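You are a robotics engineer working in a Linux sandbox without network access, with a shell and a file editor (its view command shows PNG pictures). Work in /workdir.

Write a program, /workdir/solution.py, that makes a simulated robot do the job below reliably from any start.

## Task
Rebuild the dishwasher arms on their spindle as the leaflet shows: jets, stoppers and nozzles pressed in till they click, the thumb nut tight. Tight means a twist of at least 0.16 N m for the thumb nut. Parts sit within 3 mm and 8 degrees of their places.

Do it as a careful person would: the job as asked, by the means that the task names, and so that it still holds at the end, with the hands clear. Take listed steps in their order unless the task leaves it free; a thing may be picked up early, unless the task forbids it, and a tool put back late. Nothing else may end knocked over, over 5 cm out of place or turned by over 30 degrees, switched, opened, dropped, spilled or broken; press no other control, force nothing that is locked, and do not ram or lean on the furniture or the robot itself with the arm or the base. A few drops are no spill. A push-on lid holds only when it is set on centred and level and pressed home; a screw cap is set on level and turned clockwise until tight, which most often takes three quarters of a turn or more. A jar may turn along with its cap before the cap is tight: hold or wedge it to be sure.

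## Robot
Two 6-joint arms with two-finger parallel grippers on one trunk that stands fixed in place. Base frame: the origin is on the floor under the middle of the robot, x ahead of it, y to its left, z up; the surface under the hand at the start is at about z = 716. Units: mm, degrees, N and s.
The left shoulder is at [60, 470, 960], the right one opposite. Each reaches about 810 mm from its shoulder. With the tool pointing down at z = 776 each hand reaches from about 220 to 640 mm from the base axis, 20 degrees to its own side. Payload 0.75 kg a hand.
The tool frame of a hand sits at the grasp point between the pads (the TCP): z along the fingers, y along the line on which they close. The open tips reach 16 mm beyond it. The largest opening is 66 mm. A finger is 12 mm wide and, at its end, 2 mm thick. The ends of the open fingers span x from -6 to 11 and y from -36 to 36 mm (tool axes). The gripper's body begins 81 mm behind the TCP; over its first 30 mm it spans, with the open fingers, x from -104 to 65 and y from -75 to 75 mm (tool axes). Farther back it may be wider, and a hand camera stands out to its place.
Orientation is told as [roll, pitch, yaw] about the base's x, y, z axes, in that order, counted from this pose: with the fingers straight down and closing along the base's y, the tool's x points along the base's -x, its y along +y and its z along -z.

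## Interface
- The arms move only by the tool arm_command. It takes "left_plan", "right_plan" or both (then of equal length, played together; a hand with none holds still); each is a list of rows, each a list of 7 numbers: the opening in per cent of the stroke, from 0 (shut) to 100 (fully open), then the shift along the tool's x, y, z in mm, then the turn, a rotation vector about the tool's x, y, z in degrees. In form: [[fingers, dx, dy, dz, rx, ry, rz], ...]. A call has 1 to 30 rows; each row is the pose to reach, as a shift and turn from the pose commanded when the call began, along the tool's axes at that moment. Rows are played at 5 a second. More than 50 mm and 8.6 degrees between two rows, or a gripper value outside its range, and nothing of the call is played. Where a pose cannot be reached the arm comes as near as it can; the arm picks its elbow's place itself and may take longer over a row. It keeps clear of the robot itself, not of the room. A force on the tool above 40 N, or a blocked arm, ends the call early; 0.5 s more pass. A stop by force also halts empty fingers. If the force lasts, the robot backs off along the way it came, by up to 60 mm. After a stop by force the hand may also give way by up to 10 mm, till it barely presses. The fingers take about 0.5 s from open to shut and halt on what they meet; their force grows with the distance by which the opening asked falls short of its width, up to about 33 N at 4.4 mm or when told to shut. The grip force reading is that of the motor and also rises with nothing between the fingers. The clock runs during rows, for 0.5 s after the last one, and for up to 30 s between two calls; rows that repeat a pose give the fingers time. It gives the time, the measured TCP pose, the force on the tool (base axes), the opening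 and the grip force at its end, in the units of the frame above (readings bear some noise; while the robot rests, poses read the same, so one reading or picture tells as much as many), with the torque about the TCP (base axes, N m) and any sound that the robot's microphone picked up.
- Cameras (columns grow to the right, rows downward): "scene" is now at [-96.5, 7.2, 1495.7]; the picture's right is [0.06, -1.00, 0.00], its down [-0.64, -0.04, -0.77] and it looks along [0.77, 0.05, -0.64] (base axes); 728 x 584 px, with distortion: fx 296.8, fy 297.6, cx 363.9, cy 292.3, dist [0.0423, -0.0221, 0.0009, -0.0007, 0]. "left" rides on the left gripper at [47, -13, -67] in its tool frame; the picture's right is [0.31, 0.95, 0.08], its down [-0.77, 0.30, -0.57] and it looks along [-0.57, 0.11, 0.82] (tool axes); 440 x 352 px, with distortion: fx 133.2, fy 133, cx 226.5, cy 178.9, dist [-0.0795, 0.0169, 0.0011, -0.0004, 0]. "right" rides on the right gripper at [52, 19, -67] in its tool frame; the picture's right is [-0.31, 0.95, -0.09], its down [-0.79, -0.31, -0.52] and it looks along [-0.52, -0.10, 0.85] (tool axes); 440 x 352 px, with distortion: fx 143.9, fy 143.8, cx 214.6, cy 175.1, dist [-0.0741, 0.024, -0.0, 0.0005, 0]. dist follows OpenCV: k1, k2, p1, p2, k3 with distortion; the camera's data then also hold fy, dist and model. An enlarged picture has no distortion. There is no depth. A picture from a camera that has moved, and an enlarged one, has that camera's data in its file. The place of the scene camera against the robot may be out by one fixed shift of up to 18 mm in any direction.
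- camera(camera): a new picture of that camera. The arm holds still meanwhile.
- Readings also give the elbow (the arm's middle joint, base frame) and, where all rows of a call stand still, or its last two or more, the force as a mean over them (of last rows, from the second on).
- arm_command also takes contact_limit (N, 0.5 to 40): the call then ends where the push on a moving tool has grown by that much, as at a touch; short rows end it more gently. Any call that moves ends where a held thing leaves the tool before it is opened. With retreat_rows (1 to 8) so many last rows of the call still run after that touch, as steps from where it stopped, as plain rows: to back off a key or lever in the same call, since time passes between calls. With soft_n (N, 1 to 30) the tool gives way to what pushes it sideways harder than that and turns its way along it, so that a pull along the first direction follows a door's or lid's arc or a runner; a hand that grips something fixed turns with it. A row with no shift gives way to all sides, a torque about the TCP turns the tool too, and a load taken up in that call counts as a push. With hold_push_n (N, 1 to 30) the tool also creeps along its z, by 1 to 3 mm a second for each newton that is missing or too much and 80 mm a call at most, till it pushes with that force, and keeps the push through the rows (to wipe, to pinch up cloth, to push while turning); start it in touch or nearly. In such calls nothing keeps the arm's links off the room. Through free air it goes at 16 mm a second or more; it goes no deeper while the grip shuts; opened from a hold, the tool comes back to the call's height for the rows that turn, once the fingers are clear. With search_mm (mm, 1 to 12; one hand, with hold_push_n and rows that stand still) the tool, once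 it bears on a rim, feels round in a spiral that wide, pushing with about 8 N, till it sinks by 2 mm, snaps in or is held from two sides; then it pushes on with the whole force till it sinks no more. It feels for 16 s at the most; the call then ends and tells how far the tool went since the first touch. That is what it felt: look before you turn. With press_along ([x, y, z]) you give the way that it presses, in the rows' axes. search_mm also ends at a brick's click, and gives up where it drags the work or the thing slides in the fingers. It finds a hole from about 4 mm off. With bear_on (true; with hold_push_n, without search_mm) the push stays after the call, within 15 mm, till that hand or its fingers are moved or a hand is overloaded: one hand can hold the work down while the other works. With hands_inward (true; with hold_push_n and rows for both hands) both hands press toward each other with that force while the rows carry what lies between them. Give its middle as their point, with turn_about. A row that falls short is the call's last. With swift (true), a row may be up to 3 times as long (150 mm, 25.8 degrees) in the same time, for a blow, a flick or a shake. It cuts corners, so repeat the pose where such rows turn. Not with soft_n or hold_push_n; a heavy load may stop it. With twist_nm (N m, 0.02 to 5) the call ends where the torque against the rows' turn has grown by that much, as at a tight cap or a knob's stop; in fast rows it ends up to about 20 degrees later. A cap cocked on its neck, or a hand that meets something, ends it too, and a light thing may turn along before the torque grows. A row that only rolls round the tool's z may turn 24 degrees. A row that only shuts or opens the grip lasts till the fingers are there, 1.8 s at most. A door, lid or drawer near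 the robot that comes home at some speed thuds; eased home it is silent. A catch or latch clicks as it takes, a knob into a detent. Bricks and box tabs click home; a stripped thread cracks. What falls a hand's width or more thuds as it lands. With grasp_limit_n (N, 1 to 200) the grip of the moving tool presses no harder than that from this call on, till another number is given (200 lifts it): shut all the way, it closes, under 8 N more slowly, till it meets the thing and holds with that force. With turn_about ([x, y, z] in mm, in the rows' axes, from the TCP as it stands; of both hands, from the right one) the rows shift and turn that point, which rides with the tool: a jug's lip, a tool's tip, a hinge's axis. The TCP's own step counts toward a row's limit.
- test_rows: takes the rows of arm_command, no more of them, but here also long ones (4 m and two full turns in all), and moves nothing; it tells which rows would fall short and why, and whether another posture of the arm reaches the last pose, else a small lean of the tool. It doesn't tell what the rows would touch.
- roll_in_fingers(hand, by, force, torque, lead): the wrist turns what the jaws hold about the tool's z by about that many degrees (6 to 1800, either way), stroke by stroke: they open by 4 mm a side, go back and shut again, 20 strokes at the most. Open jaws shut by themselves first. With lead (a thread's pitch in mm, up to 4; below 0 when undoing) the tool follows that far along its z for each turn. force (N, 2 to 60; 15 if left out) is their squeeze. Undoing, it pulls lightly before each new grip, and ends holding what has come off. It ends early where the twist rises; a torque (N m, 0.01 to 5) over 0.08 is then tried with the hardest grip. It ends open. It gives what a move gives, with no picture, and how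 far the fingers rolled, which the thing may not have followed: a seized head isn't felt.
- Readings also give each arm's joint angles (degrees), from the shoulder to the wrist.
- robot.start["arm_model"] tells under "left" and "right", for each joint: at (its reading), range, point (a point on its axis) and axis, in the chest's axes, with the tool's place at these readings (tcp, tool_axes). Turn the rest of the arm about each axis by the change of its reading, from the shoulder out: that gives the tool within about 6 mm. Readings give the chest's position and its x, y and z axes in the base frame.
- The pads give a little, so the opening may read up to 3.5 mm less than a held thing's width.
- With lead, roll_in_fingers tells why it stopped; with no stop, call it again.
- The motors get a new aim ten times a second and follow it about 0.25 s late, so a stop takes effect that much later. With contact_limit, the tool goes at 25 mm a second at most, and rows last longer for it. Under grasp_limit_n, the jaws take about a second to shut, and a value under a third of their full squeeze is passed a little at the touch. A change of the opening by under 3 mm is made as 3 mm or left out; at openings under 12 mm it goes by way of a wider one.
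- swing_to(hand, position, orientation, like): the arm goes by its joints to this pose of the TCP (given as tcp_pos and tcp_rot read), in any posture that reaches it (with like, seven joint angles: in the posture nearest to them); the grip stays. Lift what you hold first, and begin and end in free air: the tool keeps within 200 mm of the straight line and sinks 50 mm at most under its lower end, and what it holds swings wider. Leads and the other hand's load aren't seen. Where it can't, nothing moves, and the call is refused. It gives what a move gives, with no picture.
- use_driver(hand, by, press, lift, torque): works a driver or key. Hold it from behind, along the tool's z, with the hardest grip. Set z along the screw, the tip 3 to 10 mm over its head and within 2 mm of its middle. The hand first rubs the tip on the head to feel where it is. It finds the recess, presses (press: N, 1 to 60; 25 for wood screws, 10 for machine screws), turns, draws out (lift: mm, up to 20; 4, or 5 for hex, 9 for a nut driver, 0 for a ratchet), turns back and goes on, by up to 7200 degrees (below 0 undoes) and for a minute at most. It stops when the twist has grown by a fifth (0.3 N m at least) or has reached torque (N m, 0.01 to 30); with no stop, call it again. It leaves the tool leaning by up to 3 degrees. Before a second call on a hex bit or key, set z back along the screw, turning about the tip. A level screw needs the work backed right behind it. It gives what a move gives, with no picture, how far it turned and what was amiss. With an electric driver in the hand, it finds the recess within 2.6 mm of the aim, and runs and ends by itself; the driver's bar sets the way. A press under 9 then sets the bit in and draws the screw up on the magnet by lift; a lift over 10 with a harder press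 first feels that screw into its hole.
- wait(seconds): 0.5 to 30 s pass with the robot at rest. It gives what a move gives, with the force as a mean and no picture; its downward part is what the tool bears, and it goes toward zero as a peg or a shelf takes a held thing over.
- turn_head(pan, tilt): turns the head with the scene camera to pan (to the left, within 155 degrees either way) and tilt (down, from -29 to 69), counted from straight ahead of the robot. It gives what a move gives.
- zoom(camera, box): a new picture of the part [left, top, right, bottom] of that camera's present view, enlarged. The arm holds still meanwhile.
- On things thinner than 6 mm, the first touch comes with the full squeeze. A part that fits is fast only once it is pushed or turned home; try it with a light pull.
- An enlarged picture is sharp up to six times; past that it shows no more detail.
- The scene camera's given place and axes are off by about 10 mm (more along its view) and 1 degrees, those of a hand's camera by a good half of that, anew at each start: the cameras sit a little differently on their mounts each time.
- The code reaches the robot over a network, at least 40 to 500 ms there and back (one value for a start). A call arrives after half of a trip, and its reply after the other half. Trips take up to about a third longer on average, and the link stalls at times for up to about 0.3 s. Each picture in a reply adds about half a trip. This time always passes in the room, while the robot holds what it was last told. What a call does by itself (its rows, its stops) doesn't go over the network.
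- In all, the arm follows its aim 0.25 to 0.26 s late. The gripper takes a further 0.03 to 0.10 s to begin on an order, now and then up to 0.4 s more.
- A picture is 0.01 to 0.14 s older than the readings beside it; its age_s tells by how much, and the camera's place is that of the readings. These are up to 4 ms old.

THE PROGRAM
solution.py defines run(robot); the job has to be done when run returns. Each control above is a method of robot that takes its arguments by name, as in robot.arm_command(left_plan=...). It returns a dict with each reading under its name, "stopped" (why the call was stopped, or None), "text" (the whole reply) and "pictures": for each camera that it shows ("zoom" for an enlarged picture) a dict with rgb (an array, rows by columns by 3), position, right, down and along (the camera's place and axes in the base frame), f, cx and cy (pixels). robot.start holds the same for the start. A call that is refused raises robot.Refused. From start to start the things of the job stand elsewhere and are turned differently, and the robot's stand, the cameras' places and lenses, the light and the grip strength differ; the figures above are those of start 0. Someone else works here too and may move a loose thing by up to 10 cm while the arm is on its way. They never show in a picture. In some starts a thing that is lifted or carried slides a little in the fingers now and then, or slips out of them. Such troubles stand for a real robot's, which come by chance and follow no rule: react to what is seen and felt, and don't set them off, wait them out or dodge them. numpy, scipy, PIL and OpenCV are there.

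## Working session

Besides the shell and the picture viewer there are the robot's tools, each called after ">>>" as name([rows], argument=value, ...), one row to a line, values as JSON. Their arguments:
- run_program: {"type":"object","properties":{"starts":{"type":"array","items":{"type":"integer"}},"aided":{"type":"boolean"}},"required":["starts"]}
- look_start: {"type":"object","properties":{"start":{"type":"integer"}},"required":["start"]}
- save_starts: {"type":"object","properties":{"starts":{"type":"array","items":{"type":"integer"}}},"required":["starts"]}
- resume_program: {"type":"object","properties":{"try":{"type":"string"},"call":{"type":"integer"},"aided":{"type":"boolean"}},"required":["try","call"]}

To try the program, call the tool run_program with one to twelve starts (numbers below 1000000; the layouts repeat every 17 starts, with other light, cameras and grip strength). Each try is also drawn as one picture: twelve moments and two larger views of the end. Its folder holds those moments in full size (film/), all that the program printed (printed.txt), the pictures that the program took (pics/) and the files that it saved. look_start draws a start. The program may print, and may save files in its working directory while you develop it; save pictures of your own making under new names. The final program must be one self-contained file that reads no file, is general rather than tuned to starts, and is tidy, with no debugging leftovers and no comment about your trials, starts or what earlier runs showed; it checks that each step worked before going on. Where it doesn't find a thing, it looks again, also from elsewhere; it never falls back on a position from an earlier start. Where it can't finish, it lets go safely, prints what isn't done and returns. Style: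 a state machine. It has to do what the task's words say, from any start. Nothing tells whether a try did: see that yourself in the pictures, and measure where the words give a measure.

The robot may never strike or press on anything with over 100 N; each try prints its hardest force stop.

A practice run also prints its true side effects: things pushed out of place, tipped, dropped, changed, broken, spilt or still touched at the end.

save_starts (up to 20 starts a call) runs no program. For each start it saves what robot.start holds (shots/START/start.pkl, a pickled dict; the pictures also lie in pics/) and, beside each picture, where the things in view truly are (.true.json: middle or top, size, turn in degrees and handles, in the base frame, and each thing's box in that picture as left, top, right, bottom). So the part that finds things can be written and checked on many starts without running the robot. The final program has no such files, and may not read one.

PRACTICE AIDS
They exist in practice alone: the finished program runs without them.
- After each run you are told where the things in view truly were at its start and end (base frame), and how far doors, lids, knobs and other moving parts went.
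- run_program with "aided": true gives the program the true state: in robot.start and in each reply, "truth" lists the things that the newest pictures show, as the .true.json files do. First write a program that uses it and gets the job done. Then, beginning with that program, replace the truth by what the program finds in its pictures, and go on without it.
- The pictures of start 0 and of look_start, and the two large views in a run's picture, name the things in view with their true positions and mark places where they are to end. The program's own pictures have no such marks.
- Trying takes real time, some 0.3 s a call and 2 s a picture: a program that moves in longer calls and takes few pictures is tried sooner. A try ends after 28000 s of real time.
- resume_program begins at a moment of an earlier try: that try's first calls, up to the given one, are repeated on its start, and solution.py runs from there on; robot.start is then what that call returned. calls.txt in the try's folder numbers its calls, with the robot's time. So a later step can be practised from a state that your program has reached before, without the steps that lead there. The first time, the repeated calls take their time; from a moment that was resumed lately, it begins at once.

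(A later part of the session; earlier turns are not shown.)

```bash
cd /workdir; cat src/i_plan.py
```

```text
# ---------------------------------------------------------------- choosing grips and places

SPARE_OPENING = 11
BEARINGS = np.arange(-180, 180, 10) * DEG
NEAREST, RIGHTMOST = 290, -550                          # nothing is set down nearer to the robot or to the wall
SIDINGS = np.array([(520, -520, 0), (340, 340, 0)])     # out of the way of the work
WALL_HEIGHT = 220                                       # as far as it matters

Plan = namedtuple('Plan', 'cost hand hold goal', defaults=(np.inf, None, None, None))


def skin(sections, spacing, layers):
    """Points all over a shape that is given by its sections."""
    points = []
    for first, last in zip(sections, sections[1:]):
        for z, *spans in np.linspace(np.hstack(first), np.hstack(last), int((first[0] - last[0]) / layers) + 2):
            xs, ys = (np.linspace(low, high, int((high - low) / spacing) + 2) for low, high in (spans[:2], spans[2:]))
            points += itertools.product(xs, ys, [z])
    return np.array(points)


FINGER_SKIN = np.vstack([skin(BLADE, 10, 3), skin(KNUCKLE, 12, 12), skin(CARRIAGE, 12, 14)])
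BODY_SKIN = np.vstack([skin(part, 11, 16) for part in (RAIL, HAND_CAMERA, BRACKET)])


def gripper_skin(opening):
    finger = FINGER_SKIN + LEFT * opening / 2
    return np.vstack([finger, finger * (1, -1, 1), BODY_SKIN])


def thing_skin(kind):
    return np.vstack([*np.linspace(kind.corners * (0, 1, 1), kind.corners, 12), kind.corners * (1, .3, 1)])


class Relief:
    """The height of all that stands on the bench, but for one thing."""
    MARGINS = {2: np.inf, 6: 3, 14: .7}     # what it costs to come nearer than so many mm

    def __init__(self, bench, skip=None):
        self.heights = np.maximum(bench.clutter, patch(bench.deck()) * bench.deck()[:, 2].max())
        self.heights[0] = WALL_HEIGHT
        for thing in bench.known():
            for solid in thing.kind.bodies * (not thing.rides_on(skip)):
                corners = apply(thing.pose(), solid.corners)
                self.heights = np.maximum(self.heights, patch(corners) * corners[:, 2].max())
        for hand in bench.hands:
            if hand.anchor:
                points, tops = apply(hand.pose(), gripper_skin(hand.width)), np.zeros(CHART.shape[:2])
                np.maximum.at(tops, cells(points), points[:, 2])
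                self.heights = np.maximum(self.heights, widened(tops, 8))
        self.wider = {margin: widened(self.heights, margin) for margin in self.MARGINS}

    def sunk(self, points, margin):
        """How far each point lies under the highest thing within the margin."""
        return self.wider[margin][cells(points)] - points[:, 2]

    def crowding(self, pose, points):
        placed, headroom = apply(pose, points), np.clip(-points[:, 2] / 50, 0, 1)
        for margin, cost in self.MARGINS.items():
            if (self.sunk(placed, margin) + margin * headroom > 0).any():
                return cost
        return 0

    def free_spot(self, *near):
        """A clear place for a small thing, as close as can be to all of these points."""
        spots = CHART[(CHART[..., 0] >= NEAREST) & (CHART[..., 1] >= RIGHTMOST) & (widened(self.heights, 44) == 0)]
        if not len(spots):
            raise Trouble('there is no free spot on the bench')
        return spots[np.max([np.linalg.norm(spots - point, axis=1) for point in near], 0).argmin()]


def pinch_height(floor, lean):
    """How high leaning fingers pinch when their tips are just clear of a floor."""
    return floor + 1.3 + 5 * (abs(np.sin(lean)) + np.cos(lean))


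def grips(kind, pose):
    """Tool poses that pinch a thing, in lists of those that hold it in the same way, each with its weakness."""
    ends = apply(pose, np.outer(kind.grip, UP))
    middle, floor = ends.mean(0), ends[:, 2].min() - kind.width / 2 * length(pose[:2, 2])
    for lean in sorted(np.arange(-50, 51, 5) * DEG, key=abs):
        point = np.r_[middle[:2], max(pinch_height(floor, lean), middle[2] - 2)]
        if kind in ARMS:
            fingers, bar = gripper_skin(kind.width - 2), kind.solids[0]
            for bearing, rise in itertools.product(np.arange(-180, 180, 6) * DEG, (0, 3, 6, 10)):
                grip = pinching(point + UP * rise, yaw_of(pose) + bearing, lean)
                depth, overview = ends[1, 2] - point[2] - rise, apply(grip, EYE)[2] - ends[1, 2]
                on_bar = (np.abs(apply(inverse(pose) @ grip, fingers)) < bar.high + 1.5).all(1).any()
                if depth > 1.5 and overview > 28 and not on_bar:
                    yield rise ** 2 / 8 + (max(70 - overview, 0) / 15) ** 2, [grip]
        elif abs(pose[2, 2]) > .9:
            yield 0, [pinching(point, bearing, lean) for bearing in BEARINGS]
        else:
            for side in (0, np.pi):
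                yield 0, [pinching(point, heading(pose[:3, 2]) + side, lean)]
                yield 3, [pinching(np.r_[kind.spot(pose)[:2], point[2]], heading(pose[:3, 2]) + side + np.pi / 2, lean)]


def axial_grip(kind, pose, bearing):
    """The tool's pose when it holds an upright thing on its own axis, to turn it."""
    return pinching(pose[:3, 3] + UP * pinch_height(kind.grip[0], 0), bearing) @ frame(AHEAD * PINCH)


def axial_grips(kind, pose):
    """Grips along a thing's axis, with the thing nearer to the middle of the pads, lest it be pushed out of them."""
    return [(0, [axial_grip(kind, pose, bearing) @ frame(-2 * AHEAD) for bearing in BEARINGS])]


def varied(choices, failures):
    """Another pick of the grips after each failure, so that it isn't repeated."""
    dice = np.random.default_rng(failures)
    return [(weakness + dice.uniform(0, min(failures, 3)), failures and alike[failures % 3::3] or alike)
            for weakness, alike in choices]


def above(hand, pose, height, aside=0.0):
    """A pose from which the hand can sink to this one without any joint turning back against its friction."""
    wrist = hand.chain.to_wrist(inverse(hand.parent.pose()) @ pose)
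    arc = -(wrist[2] + height / 2) / length(wrist[:2]) * height
    outward = np.clip(aside, arc, arc + height / 2 * np.tan(hand.angles_for(pose)[2] / 2))
    return shifted(pose, turn(UP * heading(wrist)) @ (outward, .8 * aside * hand.side, height))


def slanting(hand, pose, height):
    return above(hand, pose, height, .1 * height ** 1.26)


def strain(hand, pose, points, relief, weight=0.0, bends=(15, 118)):
    """How awkward it is for a hand to work at a pose; infinite where it can't."""
    spare = hand.spare_reach(shifted(pose, UP * 45))
    if spare < 21:
        return np.inf
    there = hand.angles_for(pose)
    raised = hand.chain.angles(shifted(hand.chain.pose(there), UP * 45))
    for _, shoulder, elbow, roll, bend, spin in there / DEG, raised / DEG:
        if shoulder > -12 or elbow > 150 or abs(roll) > 80 or not bends[0] < bend < bends[1] or abs(spin) > 160:
            return np.inf
    stretch = (max(70 - spare, 0) / 20) ** 2 * (1 + weight)
    crowding = relief.crowding(pose, points)
    for height in (25, 45) * (crowding < np.inf):
        crowding = max(crowding, min(relief.crowding(slanting(hand, pose, height), points), 7))
    return crowding + (lean_of(pose) / (20 * DEG)) ** 2 + (spin / 60) ** 2 + (roll / 40) ** 2 + stretch


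def best_plan(hands, kind, start, choices, goals, relief):
    """The least awkward way for one of the hands to carry a thing to one of the goal poses in one of the grips."""
    best = Plan()
    for (weakness, alike), hand in itertools.product(choices, hands):
        if (lean_of(alike[0]) / (20 * DEG)) ** 2 < best.cost:
            points = gripper_skin(kind.across(inverse(start) @ alike[0]) + SPARE_OPENING)
            costs = [weakness + strain(hand, grip, points, relief, kind.weight) for grip in alike]
            cost, hold = min(costs), inverse(start) @ alike[np.argmin(costs)]
            for goal in goals * int(cost < best.cost):
                total = cost + strain(hand, goal @ hold, points, relief, kind.weight)
                if total < best.cost:
                    best = Plan(total, hand, hold, goal)
    return best


def easiest(hands, goals, holds, opening, relief):
    """The least awkward way for one of the hands to have one of the holds on one of the goal poses."""
    points = gripper_skin(opening)
    plan = min((Plan(strain(hand, goal @ hold, points, relief), hand, hold, goal)
                for hand, goal, hold in itertools.product(hands, goals, holds)), key=lambda plan: plan.cost)
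    if plan.cost == np.inf:
        raise Trouble('a place is out of reach')
    return plan


def spun(kind, pose):
    """The poses that look the same as this one."""
    return [frame(pose[:3, 3], turn(UP * angle) @ pose[:3, :3]) for angle in ((0, np.pi) if kind in ARMS else BEARINGS)]


def righting(hands, kind, start, spot, relief):
    """A plan that turns a fallen part a quarter toward upright or, failing that, takes it to where there is room."""
    points, plans = gripper_skin(kind.width + SPARE_OPENING), []
    for (weakness, alike), hand in itertools.product(grips(kind, start), hands):
        grip = min(alike, key=lambda grip: strain(hand, grip, points, relief))
        on_its_side = [turn(grip[:3, 1] * side * 90 * DEG) @ start[:3, :3] for side in (-1, 1)]
        turned = [(axes, lift, lift) for axes in (on_its_side if start[2, 2] < -.7 else [np.eye(3)]) for lift in (0, 6)]
        for axes, lift, fault in [*turned, (start[:3, :3], 0, 100)]:
            goals = spun(kind, kind.resting(spot + UP * lift, axes))
            plans.append(best_plan([hand], kind, start, [(weakness + fault, [grip])], goals, relief))
    return min(plans, key=lambda plan: plan.cost)


def steps_along(*corners):
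    """Poses in small steps along a way."""
    poses = [corners[0]]
    for first, last in zip(corners, corners[1:]):
        step = gap(last, first)
        count = int(length(step[:3]) / 35 + length(step[3:]) / (25 * DEG)) + 1
        poses += [nudged(first, step * share) for share in np.linspace(0, 1, count + 1)[1:]]
    return poses


def ways(start, goal, relief):
    """A rack's ways from one pose to another, straight or by the bench's near edge: the shortest and widest first."""
    options, step, points = [steps_along(start, goal)], gap(goal, start), thing_skin(RACK) + UP
    for share, turned in itertools.product((0, .2, .5, .8, 1), (0, .5, 1)):
        between = nudged(start, step * np.repeat((share, turned), 3))
        options.append(steps_along(start, shifted(between, AHEAD * (NEAREST - between[0, 3])), goal))
    return sorted(options, key=lambda way: sum(1 + min(relief.crowding(pose, points), 50) for pose in way))


def homeward(hands, start, home, holds, relief):
    """The hand, the hold and the way that get a rack to its home, or else nearest to it."""
    points, options = gripper_skin(RACK.width + SPARE_OPENING), []
    for goal in home, shifted(home, -AHEAD * 22), shifted(home, LEFT * np.copysign(22, home[1, 3] - start[1, 3])):
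        for (rank, way), hand, hold in itertools.product(enumerate(ways(start, goal, relief)[:5]), hands, holds):
            costs = list(itertools.takewhile(np.isfinite, (strain(hand, pose @ hold, points, relief) for pose in way)))
            if len(costs) > 1:
                left = length(gap(way[len(costs) - 1], home) / MM_AND_DEGREES)
                options.append((left / 5 + rank / 2 + max(costs), hand, hold, way[:len(costs)]))
    if not options:
        raise Trouble('the rack is out of reach')
    return min(options, key=lambda option: option[0])[1:]


def bar_grips(kind, pose):
    """Grips on a spray arm away from its hub, also leaning across it. They do for sliding it."""
    end, _, top = kind.solids[0].high
    places, rolls, leans = mirrored(end - 12, end - 40, end - 70), range(-20, 21, 10), [0, *mirrored(20, 35)]
    for x, roll, bearing, lean in itertools.product(places, rolls, (0, np.pi), leans):
        place = frame((x, -roll / 6, top - 5 + abs(roll) / 10), turn(AHEAD * roll * DEG))
        yield abs(x) / 50, [pose @ place @ pinching((0, 0, 0), bearing, lean * DEG)]


def drawing_near(hands, kind, start, goals, relief):
    """A plan that slides a spray arm to where its hub is easier to reach, with the cost of carrying it on to a goal."""
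    best, choices, points = Plan(), list(bar_grips(kind, start)), thing_skin(kind) + UP
    for bearing, far in itertools.product(range(90, 271, 30), (50, 90)):
        spot = shifted(start, turn(UP * bearing * DEG)[:, 0] * far)
        if all(relief.crowding(pose, points) < 3 for pose in steps_along(start, spot)[1:]):
            plan = best_plan(hands, kind, start, choices, [spot], relief)
            if plan.cost < best.cost:
                farness = length(spot[:3, 3] - plan.hand.shoulder()) / 10
                cost = plan.cost + min(best_plan(hands, kind, spot, grips(kind, spot), goals, relief).cost, farness)
                best = min(best, plan._replace(cost=cost), key=lambda plan: plan.cost)
    return best


def steadying(helper, rack, pose, relief):
    """The cost of the best grip that keeps a rack down, the stopper that it is on, and the tool's pose on that.

    The helper comes in flat, with its wrist bent upward, to leave room for the other gripper.
    """
    points, options = gripper_skin(STOPPER.width + SPARE_OPENING), [(np.inf, None, None)]
    anchors = [thing for thing in helper.bench.all_of(STOPPER) if thing.parent is rack]
    for anchor, skew, lean in itertools.product(anchors, (-15, 0, 15), (54, 60)):
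        place = pose @ anchor.offset()
        grip = pinching(apply(place, UP * 19.5), heading(-anchor.local[0, 3] * pose[:3, 0]) + skew * DEG, lean * DEG)
        cost = strain(helper, grip, points, relief, bends=(-90, -22)) + abs(skew) / 15 + (60 - lean) / 2
        options.append((cost, anchor, inverse(place) @ grip))
    return min(options, key=lambda option: option[0])


def station_cost(hand, helper, rack, pose, plugs, relief):
    """How awkward it is for one hand to draw the plugs from a rack at this pose while the other steadies it."""
    cost, points = relief.crowding(pose, thing_skin(RACK) + UP), gripper_skin(JET.width + SPARE_OPENING)
    for plug in plugs:
        cost += strain(hand, axial_grip(plug.kind, pose @ plug.local, hand.side * 40 * DEG), points, relief)
    return cost if cost == np.inf else cost + steadying(helper, rack, pose, relief)[0]


def stations(hand, helper, rack, plugs, relief):
    """Poses of a rack at which its plugs can be drawn, the best first."""
    poses = [flat(x, y, 0, (end + helper.side * skew) * DEG) for x in range(280, 381, 20) for y in range(-140, 141, 20)
             for end in (-90, 90) for skew in (0, 15, 30, 45)]
    costs = [station_cost(hand, helper, rack, pose, plugs, relief) for pose in poses]
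    log('RES stations', np.sort(costs)[:3], np.isfinite(costs).sum())
    return [poses[index] for index in np.argsort(costs) if costs[index] < np.inf]
```

```bash
cd /workdir; cat src/j_moves.py; cat dev/at.py; cat dev/fin.py; ls runs/059_start140015; ls runs/059_start140015/pics | wc -l
```

```text
# ---------------------------------------------------------------- handling things

HEADROOM = 28
HOVER, *STAGES = 58, 42, 28, 17, 9, 3
PULL, MOST_PULLS = 17, 60    # N; of five seconds each
HALF_STROKE = 140 * DEG      # of the wrist
PITCH = 1.5
TIGHT, FIRM = .2, .26        # N m: the least twist that leaves no doubt, and the one aimed for
LEVEL = np.diag([1, 1, 0])


def travel(hand, target, tries=4):
    """Goes to a pose, over all that stands in the way."""
    relief, points, start = Relief(hand.bench, hand.held), gripper_skin(hand.width), hand.pose()
    if hand.held:
        points = np.vstack([points, apply(hand.held.offset(), thing_skin(hand.held.kind))])
    path = [nudged(start, gap(target, start) * share) for share in np.linspace(0, 1, 30)]
    height = HEADROOM + max(pose[2, 3] + relief.sunk(apply(pose, points), 14).max() for pose in path)
    over_here, over_there = (shifted(pose, UP * max(height - pose[2, 3], 5)) for pose in (start, target))
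    try:
        if min(hand.angles[4], hand.angles_for(target)[4]) < 0:
            hand.flip(shifted(over_here, UP * 40), shifted(over_there, UP * 40), target)
        else:
            hand.cross(over_here, over_there, target)
        with suppress(hand.robot.Refused):
            hand.swing(hand.goal)
    except Halted:
        if not tries:
            raise
        travel(hand, target, tries - 1)


def park(hand):
    if not hand.anchor and length(hand.angles - hand.home) > 15 * DEG:
        travel(hand, hand.parent.pose() @ hand.chain.pose(hand.home))


def rise(hand, height):
    target = shifted(hand.pose(), UP * height)
    try:
        hand.move(target, min(height / 2, 15), lifting=1)
    except Halted:
        hand.move(target, 3, lifting=.5)


def peer_at(hands, spot, distance, leans):
    """Takes a hand to so far from a spot, with its camera on it, and gives the view from there."""
    holds = [pinching((0, 0, 0), bearing, lean * DEG) @ frame(unit(EYE - PINCH) * distance)
             for bearing in BEARINGS for lean in leans]
    _, hand, hold, goal = easiest(hands, [frame(spot)], holds, STROKE, Relief(hands[0].bench))
    park(hand.other())
    hand.opening = STROKE
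    travel(hand, goal @ hold)
    view = hand.view()
    view.absorb(list(hand.fingers.values()) + hand.bench.known())
    return view


def sight(hand, *things):
    """Looks with the hand's camera. Gives those of the things that show neither at their places nor close by."""
    view, belief, lost = hand.view(), hand.belief, set()
    scores = view.absorb(list(hand.fingers.values()) + hand.bench.known())
    for thing in things:
        if scores.get(thing, 1) < MATCH:
            before = belief.cov.copy()
            thing.unsettle(10)
            if view.absorb(hand.bench.riders(thing)).get(thing, 0) < MATCH:
                belief.cov = before
                lost.add(thing)
                log('RES lost', thing.kind.name, round(scores[thing], 2))
    return lost


def insist(lost):
    for thing in lost:
        thing.found = thing.in_hand() or thing.kind in ARMS and thing.parent is not None
        raise Lost(f'the {thing.kind.name} is not where it should be')


def approach(hand, target, point, *watched):
    """Brings a point of the tool to just over its place at the pose target(), and watches things on the way."""
    travel(hand, slanting(hand, target(), HOVER))
    hand.reset_trim()
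    lost = set(watched)
    for height in STAGES:
        first = height == STAGES[0]
        miss = hand.lower(slanting(hand, target(), height), point, .8 if first else np.diag([.5, .5, .35]), not first)
        if miss[2] > 9 and hand.force[2] > 15 and not first:
            raise Trouble(f'something is in the way of the {hand.name} hand')
        for thing in watched:
            thing.unsettle(2 if first else .1)
        lost &= sight(hand, *watched)
        if not first:
            insist(lost)
        log('   stage', height, (apply(hand.pose(), point) - apply(slanting(hand, target(), height), point)).round(1))


def centre(hand, goal, rim):
    """Sinks the held thing past a rim, so high over its goal, in small steps: each only when it is centred."""
    thing = hand.held
    height = (thing.pose() - goal())[2, 3]
    for _ in range(30):
        hand.lower(shifted(goal(), UP * height) @ inverse(thing.offset()), thing.offset()[:3, 3], .6 * LEVEL)
        sight(hand)
        off = (thing.pose() - goal())[:3, 3] - UP * rim
        log('   centre', round(height - rim, 1), off.round(1))
        if off[2] < -1 or height < rim - 6:
            return
        if length(off[:2]) < .3 + .2 * abs(height - rim):
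            height -= max(off[2] / 3, 1.3)


def rub_in(hand, goal, rim):
    """Rubs the held thing lightly on a rim, so high over its goal, in a growing spiral till it is well past."""
    thing, height = hand.held, rim - 1
    for angle in np.arange(0, 1440, 45) * DEG:
        aside = turn(UP * angle)[:, 0] * angle / 8
        target = shifted(goal, UP * (height - 3.5 - length(aside))) @ inverse(thing.offset())
        swivel = np.cross(target[:3, 2], aside) / hand.chain.hand
        hand.lower(nudged(target, np.r_[aside, swivel]), thing.offset()[:3, 3], .2 * LEVEL)
        height = min(height, (thing.pose() - goal)[2, 3])
        log('   rub', round(angle / DEG), ((thing.pose() - goal)[:3, 3] - UP * rim).round(1), hand.force.round())
        if height < rim - 7:
            break
    log('RES rubbed', round(angle / DEG), (thing.pose() - goal)[:3, 3] - UP * rim)


def sink(hand, goal, push):
    """Lowers the held thing toward a pose till it rests and is pushed so hard. Gives the height that is left."""
    target, point, free = goal @ inverse(hand.held.offset()), hand.held.offset()[:3, 3], 3
    top = height = left = (hand.held.pose() - goal)[2, 3]
    while left > -3 and left - height < 30:
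        stride = np.clip(min(top - left, left) / 2, 3, 10)
        height -= stride
        before, left = left, height + hand.lower(shifted(target, UP * height), point, .3 * LEVEL, by_wrist=False)[2]
        hand.trim[3:] -= .3 * gap(hand.pose(), target)[3:]
        log('   sink', round(height), (apply(hand.pose(), point) - apply(target, point)).round(1), round(hand.force[2] - free, 1), (gap(hand.pose(), target)[3:] / DEG).round(1))
        if before - left > .7 * stride:
            free = max(hand.force[2], 1)
        elif hand.force[2] - free > (push if before - left < .25 * stride else 22) and left - height > push:
            break
    return left


def surround(hand, thing, hold, opening, top):
    """Goes down with open fingers till the tool has the pose hold on a thing, whose top is so high."""
    hand.opening = opening
    entry = top - apply(thing.pose() @ hold, PINCH)[2]
    approach(hand, lambda: above(hand, thing.pose() @ hold, entry), PINCH, thing)
    for height in np.linspace(entry + STAGES[-1], 0, int(entry / 6) + 2)[1:]:
        miss = hand.lower(above(hand, thing.pose() @ hold, height), PINCH, .5)
        log('   final', miss.round(1))
    if length(miss) > 5:
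        raise Trouble(f'the fingers did not get round the {thing.kind.name}')


def grasp(hand, thing, hold):
    width, top = thing.kind.across(hold), apply(thing.pose(), thing.kind.corners)[:, 2].max()
    surround(hand, thing, hold, width + SPARE_OPENING, top)
    hand.shut()
    if abs(hand.width - width) > 6:
        raise Trouble(f'the fingers missed the {thing.kind.name}')


def pick(hand, thing, hold):
    grasp(hand, thing, hold)
    thing.unsettle(1.5)
    sight(hand, thing)
    thing.hang_on(hand)
    thing.unsettle()
    hand.held = thing
    log('   held', thing.offset()[:3, 3], thing.offset()[:3, 2])


def clearance(plug, rack, seat):
    """How far a plug is out of its seat in a rack."""
    return apply(inverse(rack.pose() @ seat), plug.pose()[:3, 3])[2]


def comes_free(hand, rack, seat):
    """Lifts the held plug from its seat. Tells whether the rack has stayed on the bench."""
    rise(hand, STEM + 6)
    places = [(rack, None, flat(*rack.pose()[:2, 3], 0, yaw_of(rack.pose())), spread(4, 0, 0, 3)),
              (rack, None, hand.held.pose() @ inverse(seat), spread(3, 3, 3, 3))]
    if not hand.bench.choose(places, [hand.view(1.2)], MATCH):
        raise Trouble('the rack is not where it was')
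    log('   clearance', apply(inverse(rack.pose() @ seat), hand.held.pose()[:3, 3]), rack.pose()[2])
    return clearance(hand.held, rack, seat) > STEM - 2


def creeps_free(hand, rack, seat):
    """Pulls steadily at the held plug, no harder than the steadied rack stays down for. Tells whether it came out."""
    plug, start, pull = hand.held, hand.pose(), PULL / 2
    for _ in range(MOST_PULLS):
        if (rack.pose() @ seat)[2, 3] < seat[2, 3] + 2:
            hand.move(shifted(start, UP * clearance(plug, rack, seat)), lifting=1, push=-pull)
            pull = min(pull + 3, PULL)
        hand.wait(5)
        plug.unsettle()
        rack.loosen(spread(1.5, 1, 1, 2))
        sight(hand, plug, rack)
        log('   pull', round(clearance(plug, rack, seat), 1), round((rack.pose() @ seat)[2, 3] - seat[2, 3], 1), round(hand.pose()[2, 3] - start[2, 3], 1), hand.force.round(), _state(hand))
        if clearance(plug, rack, seat) > STEM + 1:
            log('RES drawn after', _)
            return True
    return False


def bring(hand, goal, entry, *watched):
    """Carries the held thing to just over the place where it first meets its seat, so high over the goal."""
    thing, foot = hand.held, hand.held.offset()[:3, 3]
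    approach(hand, lambda: shifted(goal(), UP * entry) @ inverse(thing.offset()), foot, thing, *watched)
    log('   held', thing.offset()[:3, 3], thing.offset()[:3, 2])


def slide(hand, way, hold, height):
    """Takes a thing along a way, so high over the bench top; hold is the tool's pose on the thing."""
    for pose in way[1:]:
        hand.glide(shifted(pose, UP * height) @ hold)
        log('   slide', (gap(hand.pose() @ inverse(hold), pose) / MM_AND_DEGREES).round(1))


def shove(hand, thing, hold, way):
    """Grips a large thing, slides it along a way with its weight on the bench top, and leaves it there."""
    park(hand.other())
    pick(hand, thing, hold)
    slide(hand, way, inverse(thing.offset()), 1 - 1.5 * thing.kind.weight)
    insist(release(hand, None, flat(*thing.pose()[:2, 3], 0, yaw_of(thing.pose())), spread(3, 0, 0, 3)))


def wound_back(hand, pose):
    """A pose of the tool, turned about its axis so that the wrist has a whole clockwise stroke before it."""
    return pose @ flat(0, 0, 0, -HALF_STROKE - hand.angles_for(pose)[5])


def twirl(hand, twists, push=0.0):
    """Turns the held nut for a stroke, or till it is firm. Gives the twist beyond the wrist's usual friction."""
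    nut = hand.held
    hold, pose = inverse(nut.offset()), flat(*nut.pose()[:3, 3], yaw_of(nut.pose()))
    most, stiff = 0, 0
    while hand.angles[5] < HALF_STROKE - 10 * DEG and most < FIRM and stiff < 7:
        step = 5 if stiff else 20
        pose = pose @ flat(0, 0, -PITCH * step / 360, -step * DEG)
        hand.lower(pose @ hold, PINCH, 0, push=push)
        twists.append(hand.twist)
        excess = twists[-2:] - np.median(twists)
        most, stiff = max(most, excess.mean()), stiff + 1 if excess.max() > .1 else 0
    log('RES twirl', round(most, 2), round(np.median(twists), 2), np.round(twists[-5:], 2), round(hand.angles[5] / DEG), hand.heard)
    return most


def let_go(hand):
    """Takes the load off the arm, then opens the fingers."""
    hand.move(hand.pose(), lifting=.35)
    hand.open_to(hand.width + SPARE_OPENING + 1)
    hand.held = hand.anchor = None


def release(hand, parent, local, deviations):
    """Leaves the held thing on a parent. Gives it as lost if it doesn't show there."""
    thing = hand.held
    let_go(hand)
    thing.put(parent, local, deviations)
    rise(hand, 30)
    return sight(hand, thing)


def withdraw(hand):
    """Sets down what is held, right where it is, and parks the hand."""
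    thing = hand.held
    if hand.grips():
        hand.reset_trim()
        with suppress(Trouble):
            sink(hand, shifted(thing.pose(), -UP * thing.pose()[2, 3]), 2)
    if thing:
        thing.forget()
    if thing or hand.anchor or not hand.opening:
        let_go(hand)
    park(hand)


# at.py RUN:CALL... : the two pictures before a call and the one after (final-build runs)
import glob,re,sys
from PIL import Image,ImageDraw
ims=[]
for a in sys.argv[1:]:
    run,n=a.split(':');n=int(n);d=glob.glob('/workdir/runs/'+run.replace('_','_start'))[0]
    C=[l.split() for l in open(d+'/calls.txt') if l[0].isdigit()]
    Z=[int(c[0]) for c in C if c[3] in('zoom','camera')]
    fs=sorted(glob.glob(d+'/pics/*.png'),key=lambda f:int(re.match(r'\d+',f.split('/')[-1])[0]))[3:]
    assert len(fs)==len(Z),(len(fs),len(Z))
    k=max(i for i,z in enumerate(Z) if z<=n)
    im=Image.open(fs[k]).convert('RGB').resize((330,264));ImageDraw.Draw(im).text((3,3),'%s %d'%(run,Z[k]),fill=(255,0,255));ims.append(im)
n=min(4,len(ims));M=Image.new('RGB',(330*n,264*-(-len(ims)//n)))
for i,im in enumerate(ims): M.paste(im,(i%n*330,i//n*264))
M.save('/workdir/pics/m.png')
# fin.py PREFIX: recoveries and montages of final-build runs
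import glob,re,sys
from PIL import Image,ImageDraw
import numpy as np
def grid(ims,n,name):
    w,h=ims[0].size;M=Image.new('RGB',(w*n,h*-(-len(ims)//n)))
    for i,im in enumerate(ims): M.paste(im,(i%n*w,i//n*h))
    M.save('/workdir/pics/%s.png'%name)
def lab(im,t): ImageDraw.Draw(im).text((3,3),t,fill=(255,0,255));return im
E,L,R=[],[],[]
for d in sorted(glob.glob('/workdir/runs/%s_*'%sys.argv[1])):
    t=d.split('start')[-1]
    C=[l.split() for l in open(d+'/calls.txt') if l[0].isdigit()]
    rec=[C[i][0] for i in range(len(C)-1) if C[i][3]==C[i+1][3]=='wait']
    print(t,'recoveries at',rec,'pull waits',sum(c[3]=='wait' for c in C)-2*len(rec),[' '.join(c)[:90] for c in C if len(c)>4][:5])
    fs=sorted(glob.glob(d+'/pics/*.png'),key=lambda f:int(re.match(r'\d+',f.split('/')[-1])[0]))
    im=Image.open(fs[-1]).convert('RGB'); w,h=im.size
    E.append(lab(im.crop((0,int(h*.17),w,int(h*.77))).resize((400,193)),t))
    L.append(lab(Image.open(fs[8]).convert('RGB').crop((60,0,668,300)).resize((400,197)),t))
    F=sorted(glob.glob(d+'/film/*.png'))
    a,b=(Image.open(f).convert('RGB') for f in (F[1],F[-1]))
    b=b.resize(a.size)
    R.append(lab(Image.blend(a,b,.5).resize((728,584)).crop((130,190,530,380)),t))
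grid(E,3,'ends');grid(L,3,'leaf');grid(R,3,'racks')
calls.txt
film
film.png
pics
printed.txt
solution.py
664
```

View /workdir/runs/059_start140015/film.png

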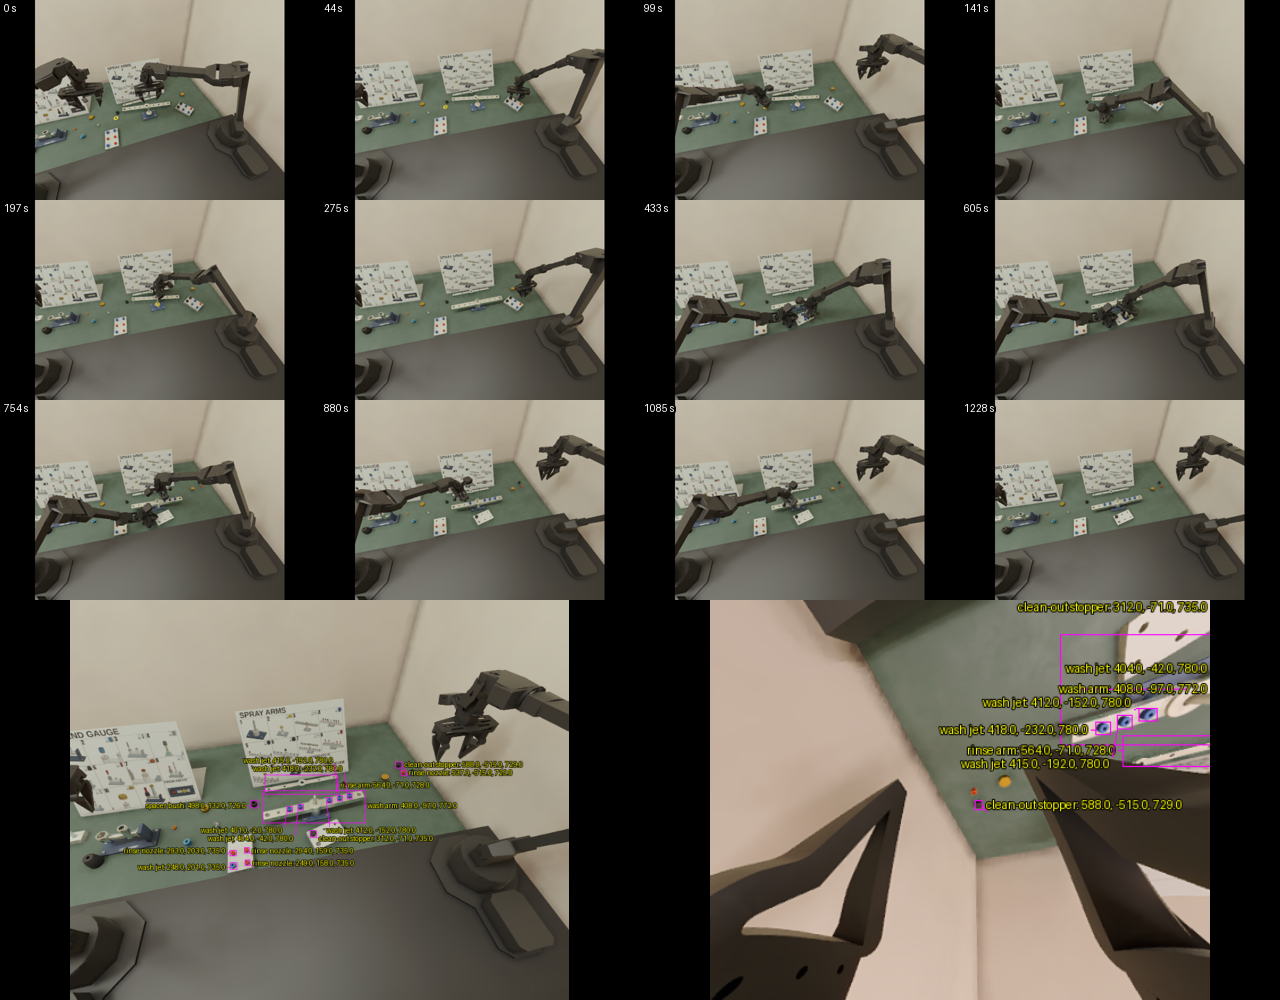

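```bash
cd /workdir; cat runs/059_start140015/printed.txt; head -60 runs/059_start140015/calls.txt; ls runs/059_start140015/pics | sort -n | head -40; python3 dev/fin.py 059
```

```text
Not done: 1 x jet not fitted, 2 x stopper not fitted, 1 x spacer bush not fitted, 1 x rinse arm not fitted, 4 x nozzle not fitted, 1 x thumb nut not fitted, the wash arm is not in line, a rack is not back in its place. Last trouble: no jet is in sight.
1 1.8 s swing_to
2 3.5 s swing_to
3 4.7 s turn_head
4 4.8 s camera
5 4.9 s zoom
6 5.1 s zoom
7 5.3 s zoom
8 5.4 s zoom
9 5.6 s zoom
10 5.8 s zoom
11 18.3 s zoom
12 18.5 s zoom
13 23.5 s arm_command
14 24.3 s swing_to
15 24.3 s zoom
16 29.1 s arm_command
17 29.9 s swing_to
18 29.9 s zoom
19 35.9 s arm_command
20 36.7 s swing_to
21 36.8 s zoom
22 43.8 s arm_command
23 44.5 s swing_to
24 44.6 s zoom
25 50.0 s arm_command
26 50.8 s swing_to
27 53.4 s arm_command
28 54.2 s swing_to
29 54.2 s zoom
30 59.2 s arm_command
31 60.0 s swing_to
32 60.1 s zoom
33 65.1 s arm_command
34 65.9 s swing_to
35 66.0 s zoom
36 73.1 s arm_command
37 74.5 s arm_command
38 75.3 s swing_to
39 75.3 s zoom
40 76.6 s wait
41 77.6 s wait
42 77.7 s zoom
43 77.8 s zoom
44 78.0 s zoom
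45 78.2 s zoom
46 78.4 s zoom
47 78.5 s zoom
48 79.6 s zoom
49 83.3 s zoom
50 86.7 s arm_command
51 87.5 s swing_to
52 87.6 s zoom
53 93.9 s arm_command
54 94.7 s swing_to
55 95.7 s arm_command
56 95.7 s zoom
57 96.9 s arm_command
58 97.0 s zoom
59 98.2 s arm_command
60 98.2 s zoom
000_left.json
000_left.png
000_right.json
000_right.png
000_scene.json
000_scene.png
004_scene.json
004_scene.png
005_zoom.json
005_zoom.png
006_zoom.json
006_zoom.png
007_zoom.json
007_zoom.png
008_zoom.json
008_zoom.png
009_zoom.json
009_zoom.png
010_zoom.json
010_zoom.png
011_zoom.json
011_zoom.png
013_zoom.json
013_zoom.png
017_zoom.json
017_zoom.png
021_zoom.json
021_zoom.png
025_zoom.json
025_zoom.png
029_zoom.json
029_zoom.png
035_zoom.json
035_zoom.png
039_zoom.json
039_zoom.png
043_zoom.json
043_zoom.png
048_zoom.json
048_zoom.png
140015 recoveries at ['40', '834'] pull waits 34 []
23801 recoveries at ['388', '1260'] pull waits 24 []
250006 recoveries at ['1395', '1410', '1421'] pull waits 8 []
333307 recoveries at ['161', '980'] pull waits 26 []
480103 recoveries at ['939', '1385'] pull waits 19 []
5100 recoveries at [] pull waits 38 []
512217 recoveries at ['1201', '1241', '1252', '1261', '1299', '1308', '1317', '1355', '1364', '1373', '1411', '1420', '1429'] pull waits 22 []
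640007 recoveries at ['168', '1427'] pull waits 39 []
77709 recoveries at ['1121'] pull waits 10 []
777776 recoveries at ['343', '914', '994', '1578'] pull waits 24 []
850010 recoveries at [] pull waits 24 []
999985 recoveries at ['93'] pull waits 47 []
```

```bash
cd /workdir; sed -n 815,880p runs/059_start140015/calls.txt | awk '{printf "%s:%s ", $1,$4}'; python3 dev/at.py 059_140015:822 059_140015:828 059_140015:831 059_140015:833 059_140015:839 059_140015:840 059_140015:841 059_140015:848 059_140015:852 059_140015:856 059_140015:860 059_140015:864
```

```text
815:swing_to 816:arm_command 817:swing_to 818:zoom 819:arm_command 820:swing_to 821:arm_command 822:swing_to 823:zoom 824:zoom 825:arm_command 826:swing_to 827:zoom 828:arm_command 829:swing_to 830:arm_command 831:zoom 832:arm_command 833:zoom 834:wait 835:wait 836:arm_command 837:arm_command 838:swing_to 839:zoom 840:zoom 841:zoom 842:zoom 843:zoom 844:zoom 845:zoom 846:arm_command 847:swing_to 848:zoom 849:arm_command 850:swing_to 851:zoom 852:arm_command 853:arm_command 854:swing_to 855:zoom 856:arm_command 857:arm_command 858:swing_to 859:arm_command 860:swing_to 861:zoom 862:arm_command 863:swing_to 864:zoom 865:arm_command 866:swing_to 867:zoom 868:arm_command 869:swing_to 870:zoom 871:arm_command 872:swing_to 873:zoom 874:arm_command 875:swing_to 876:zoom 877:arm_command 878:swing_to 879:zoom 880:arm_command 
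```

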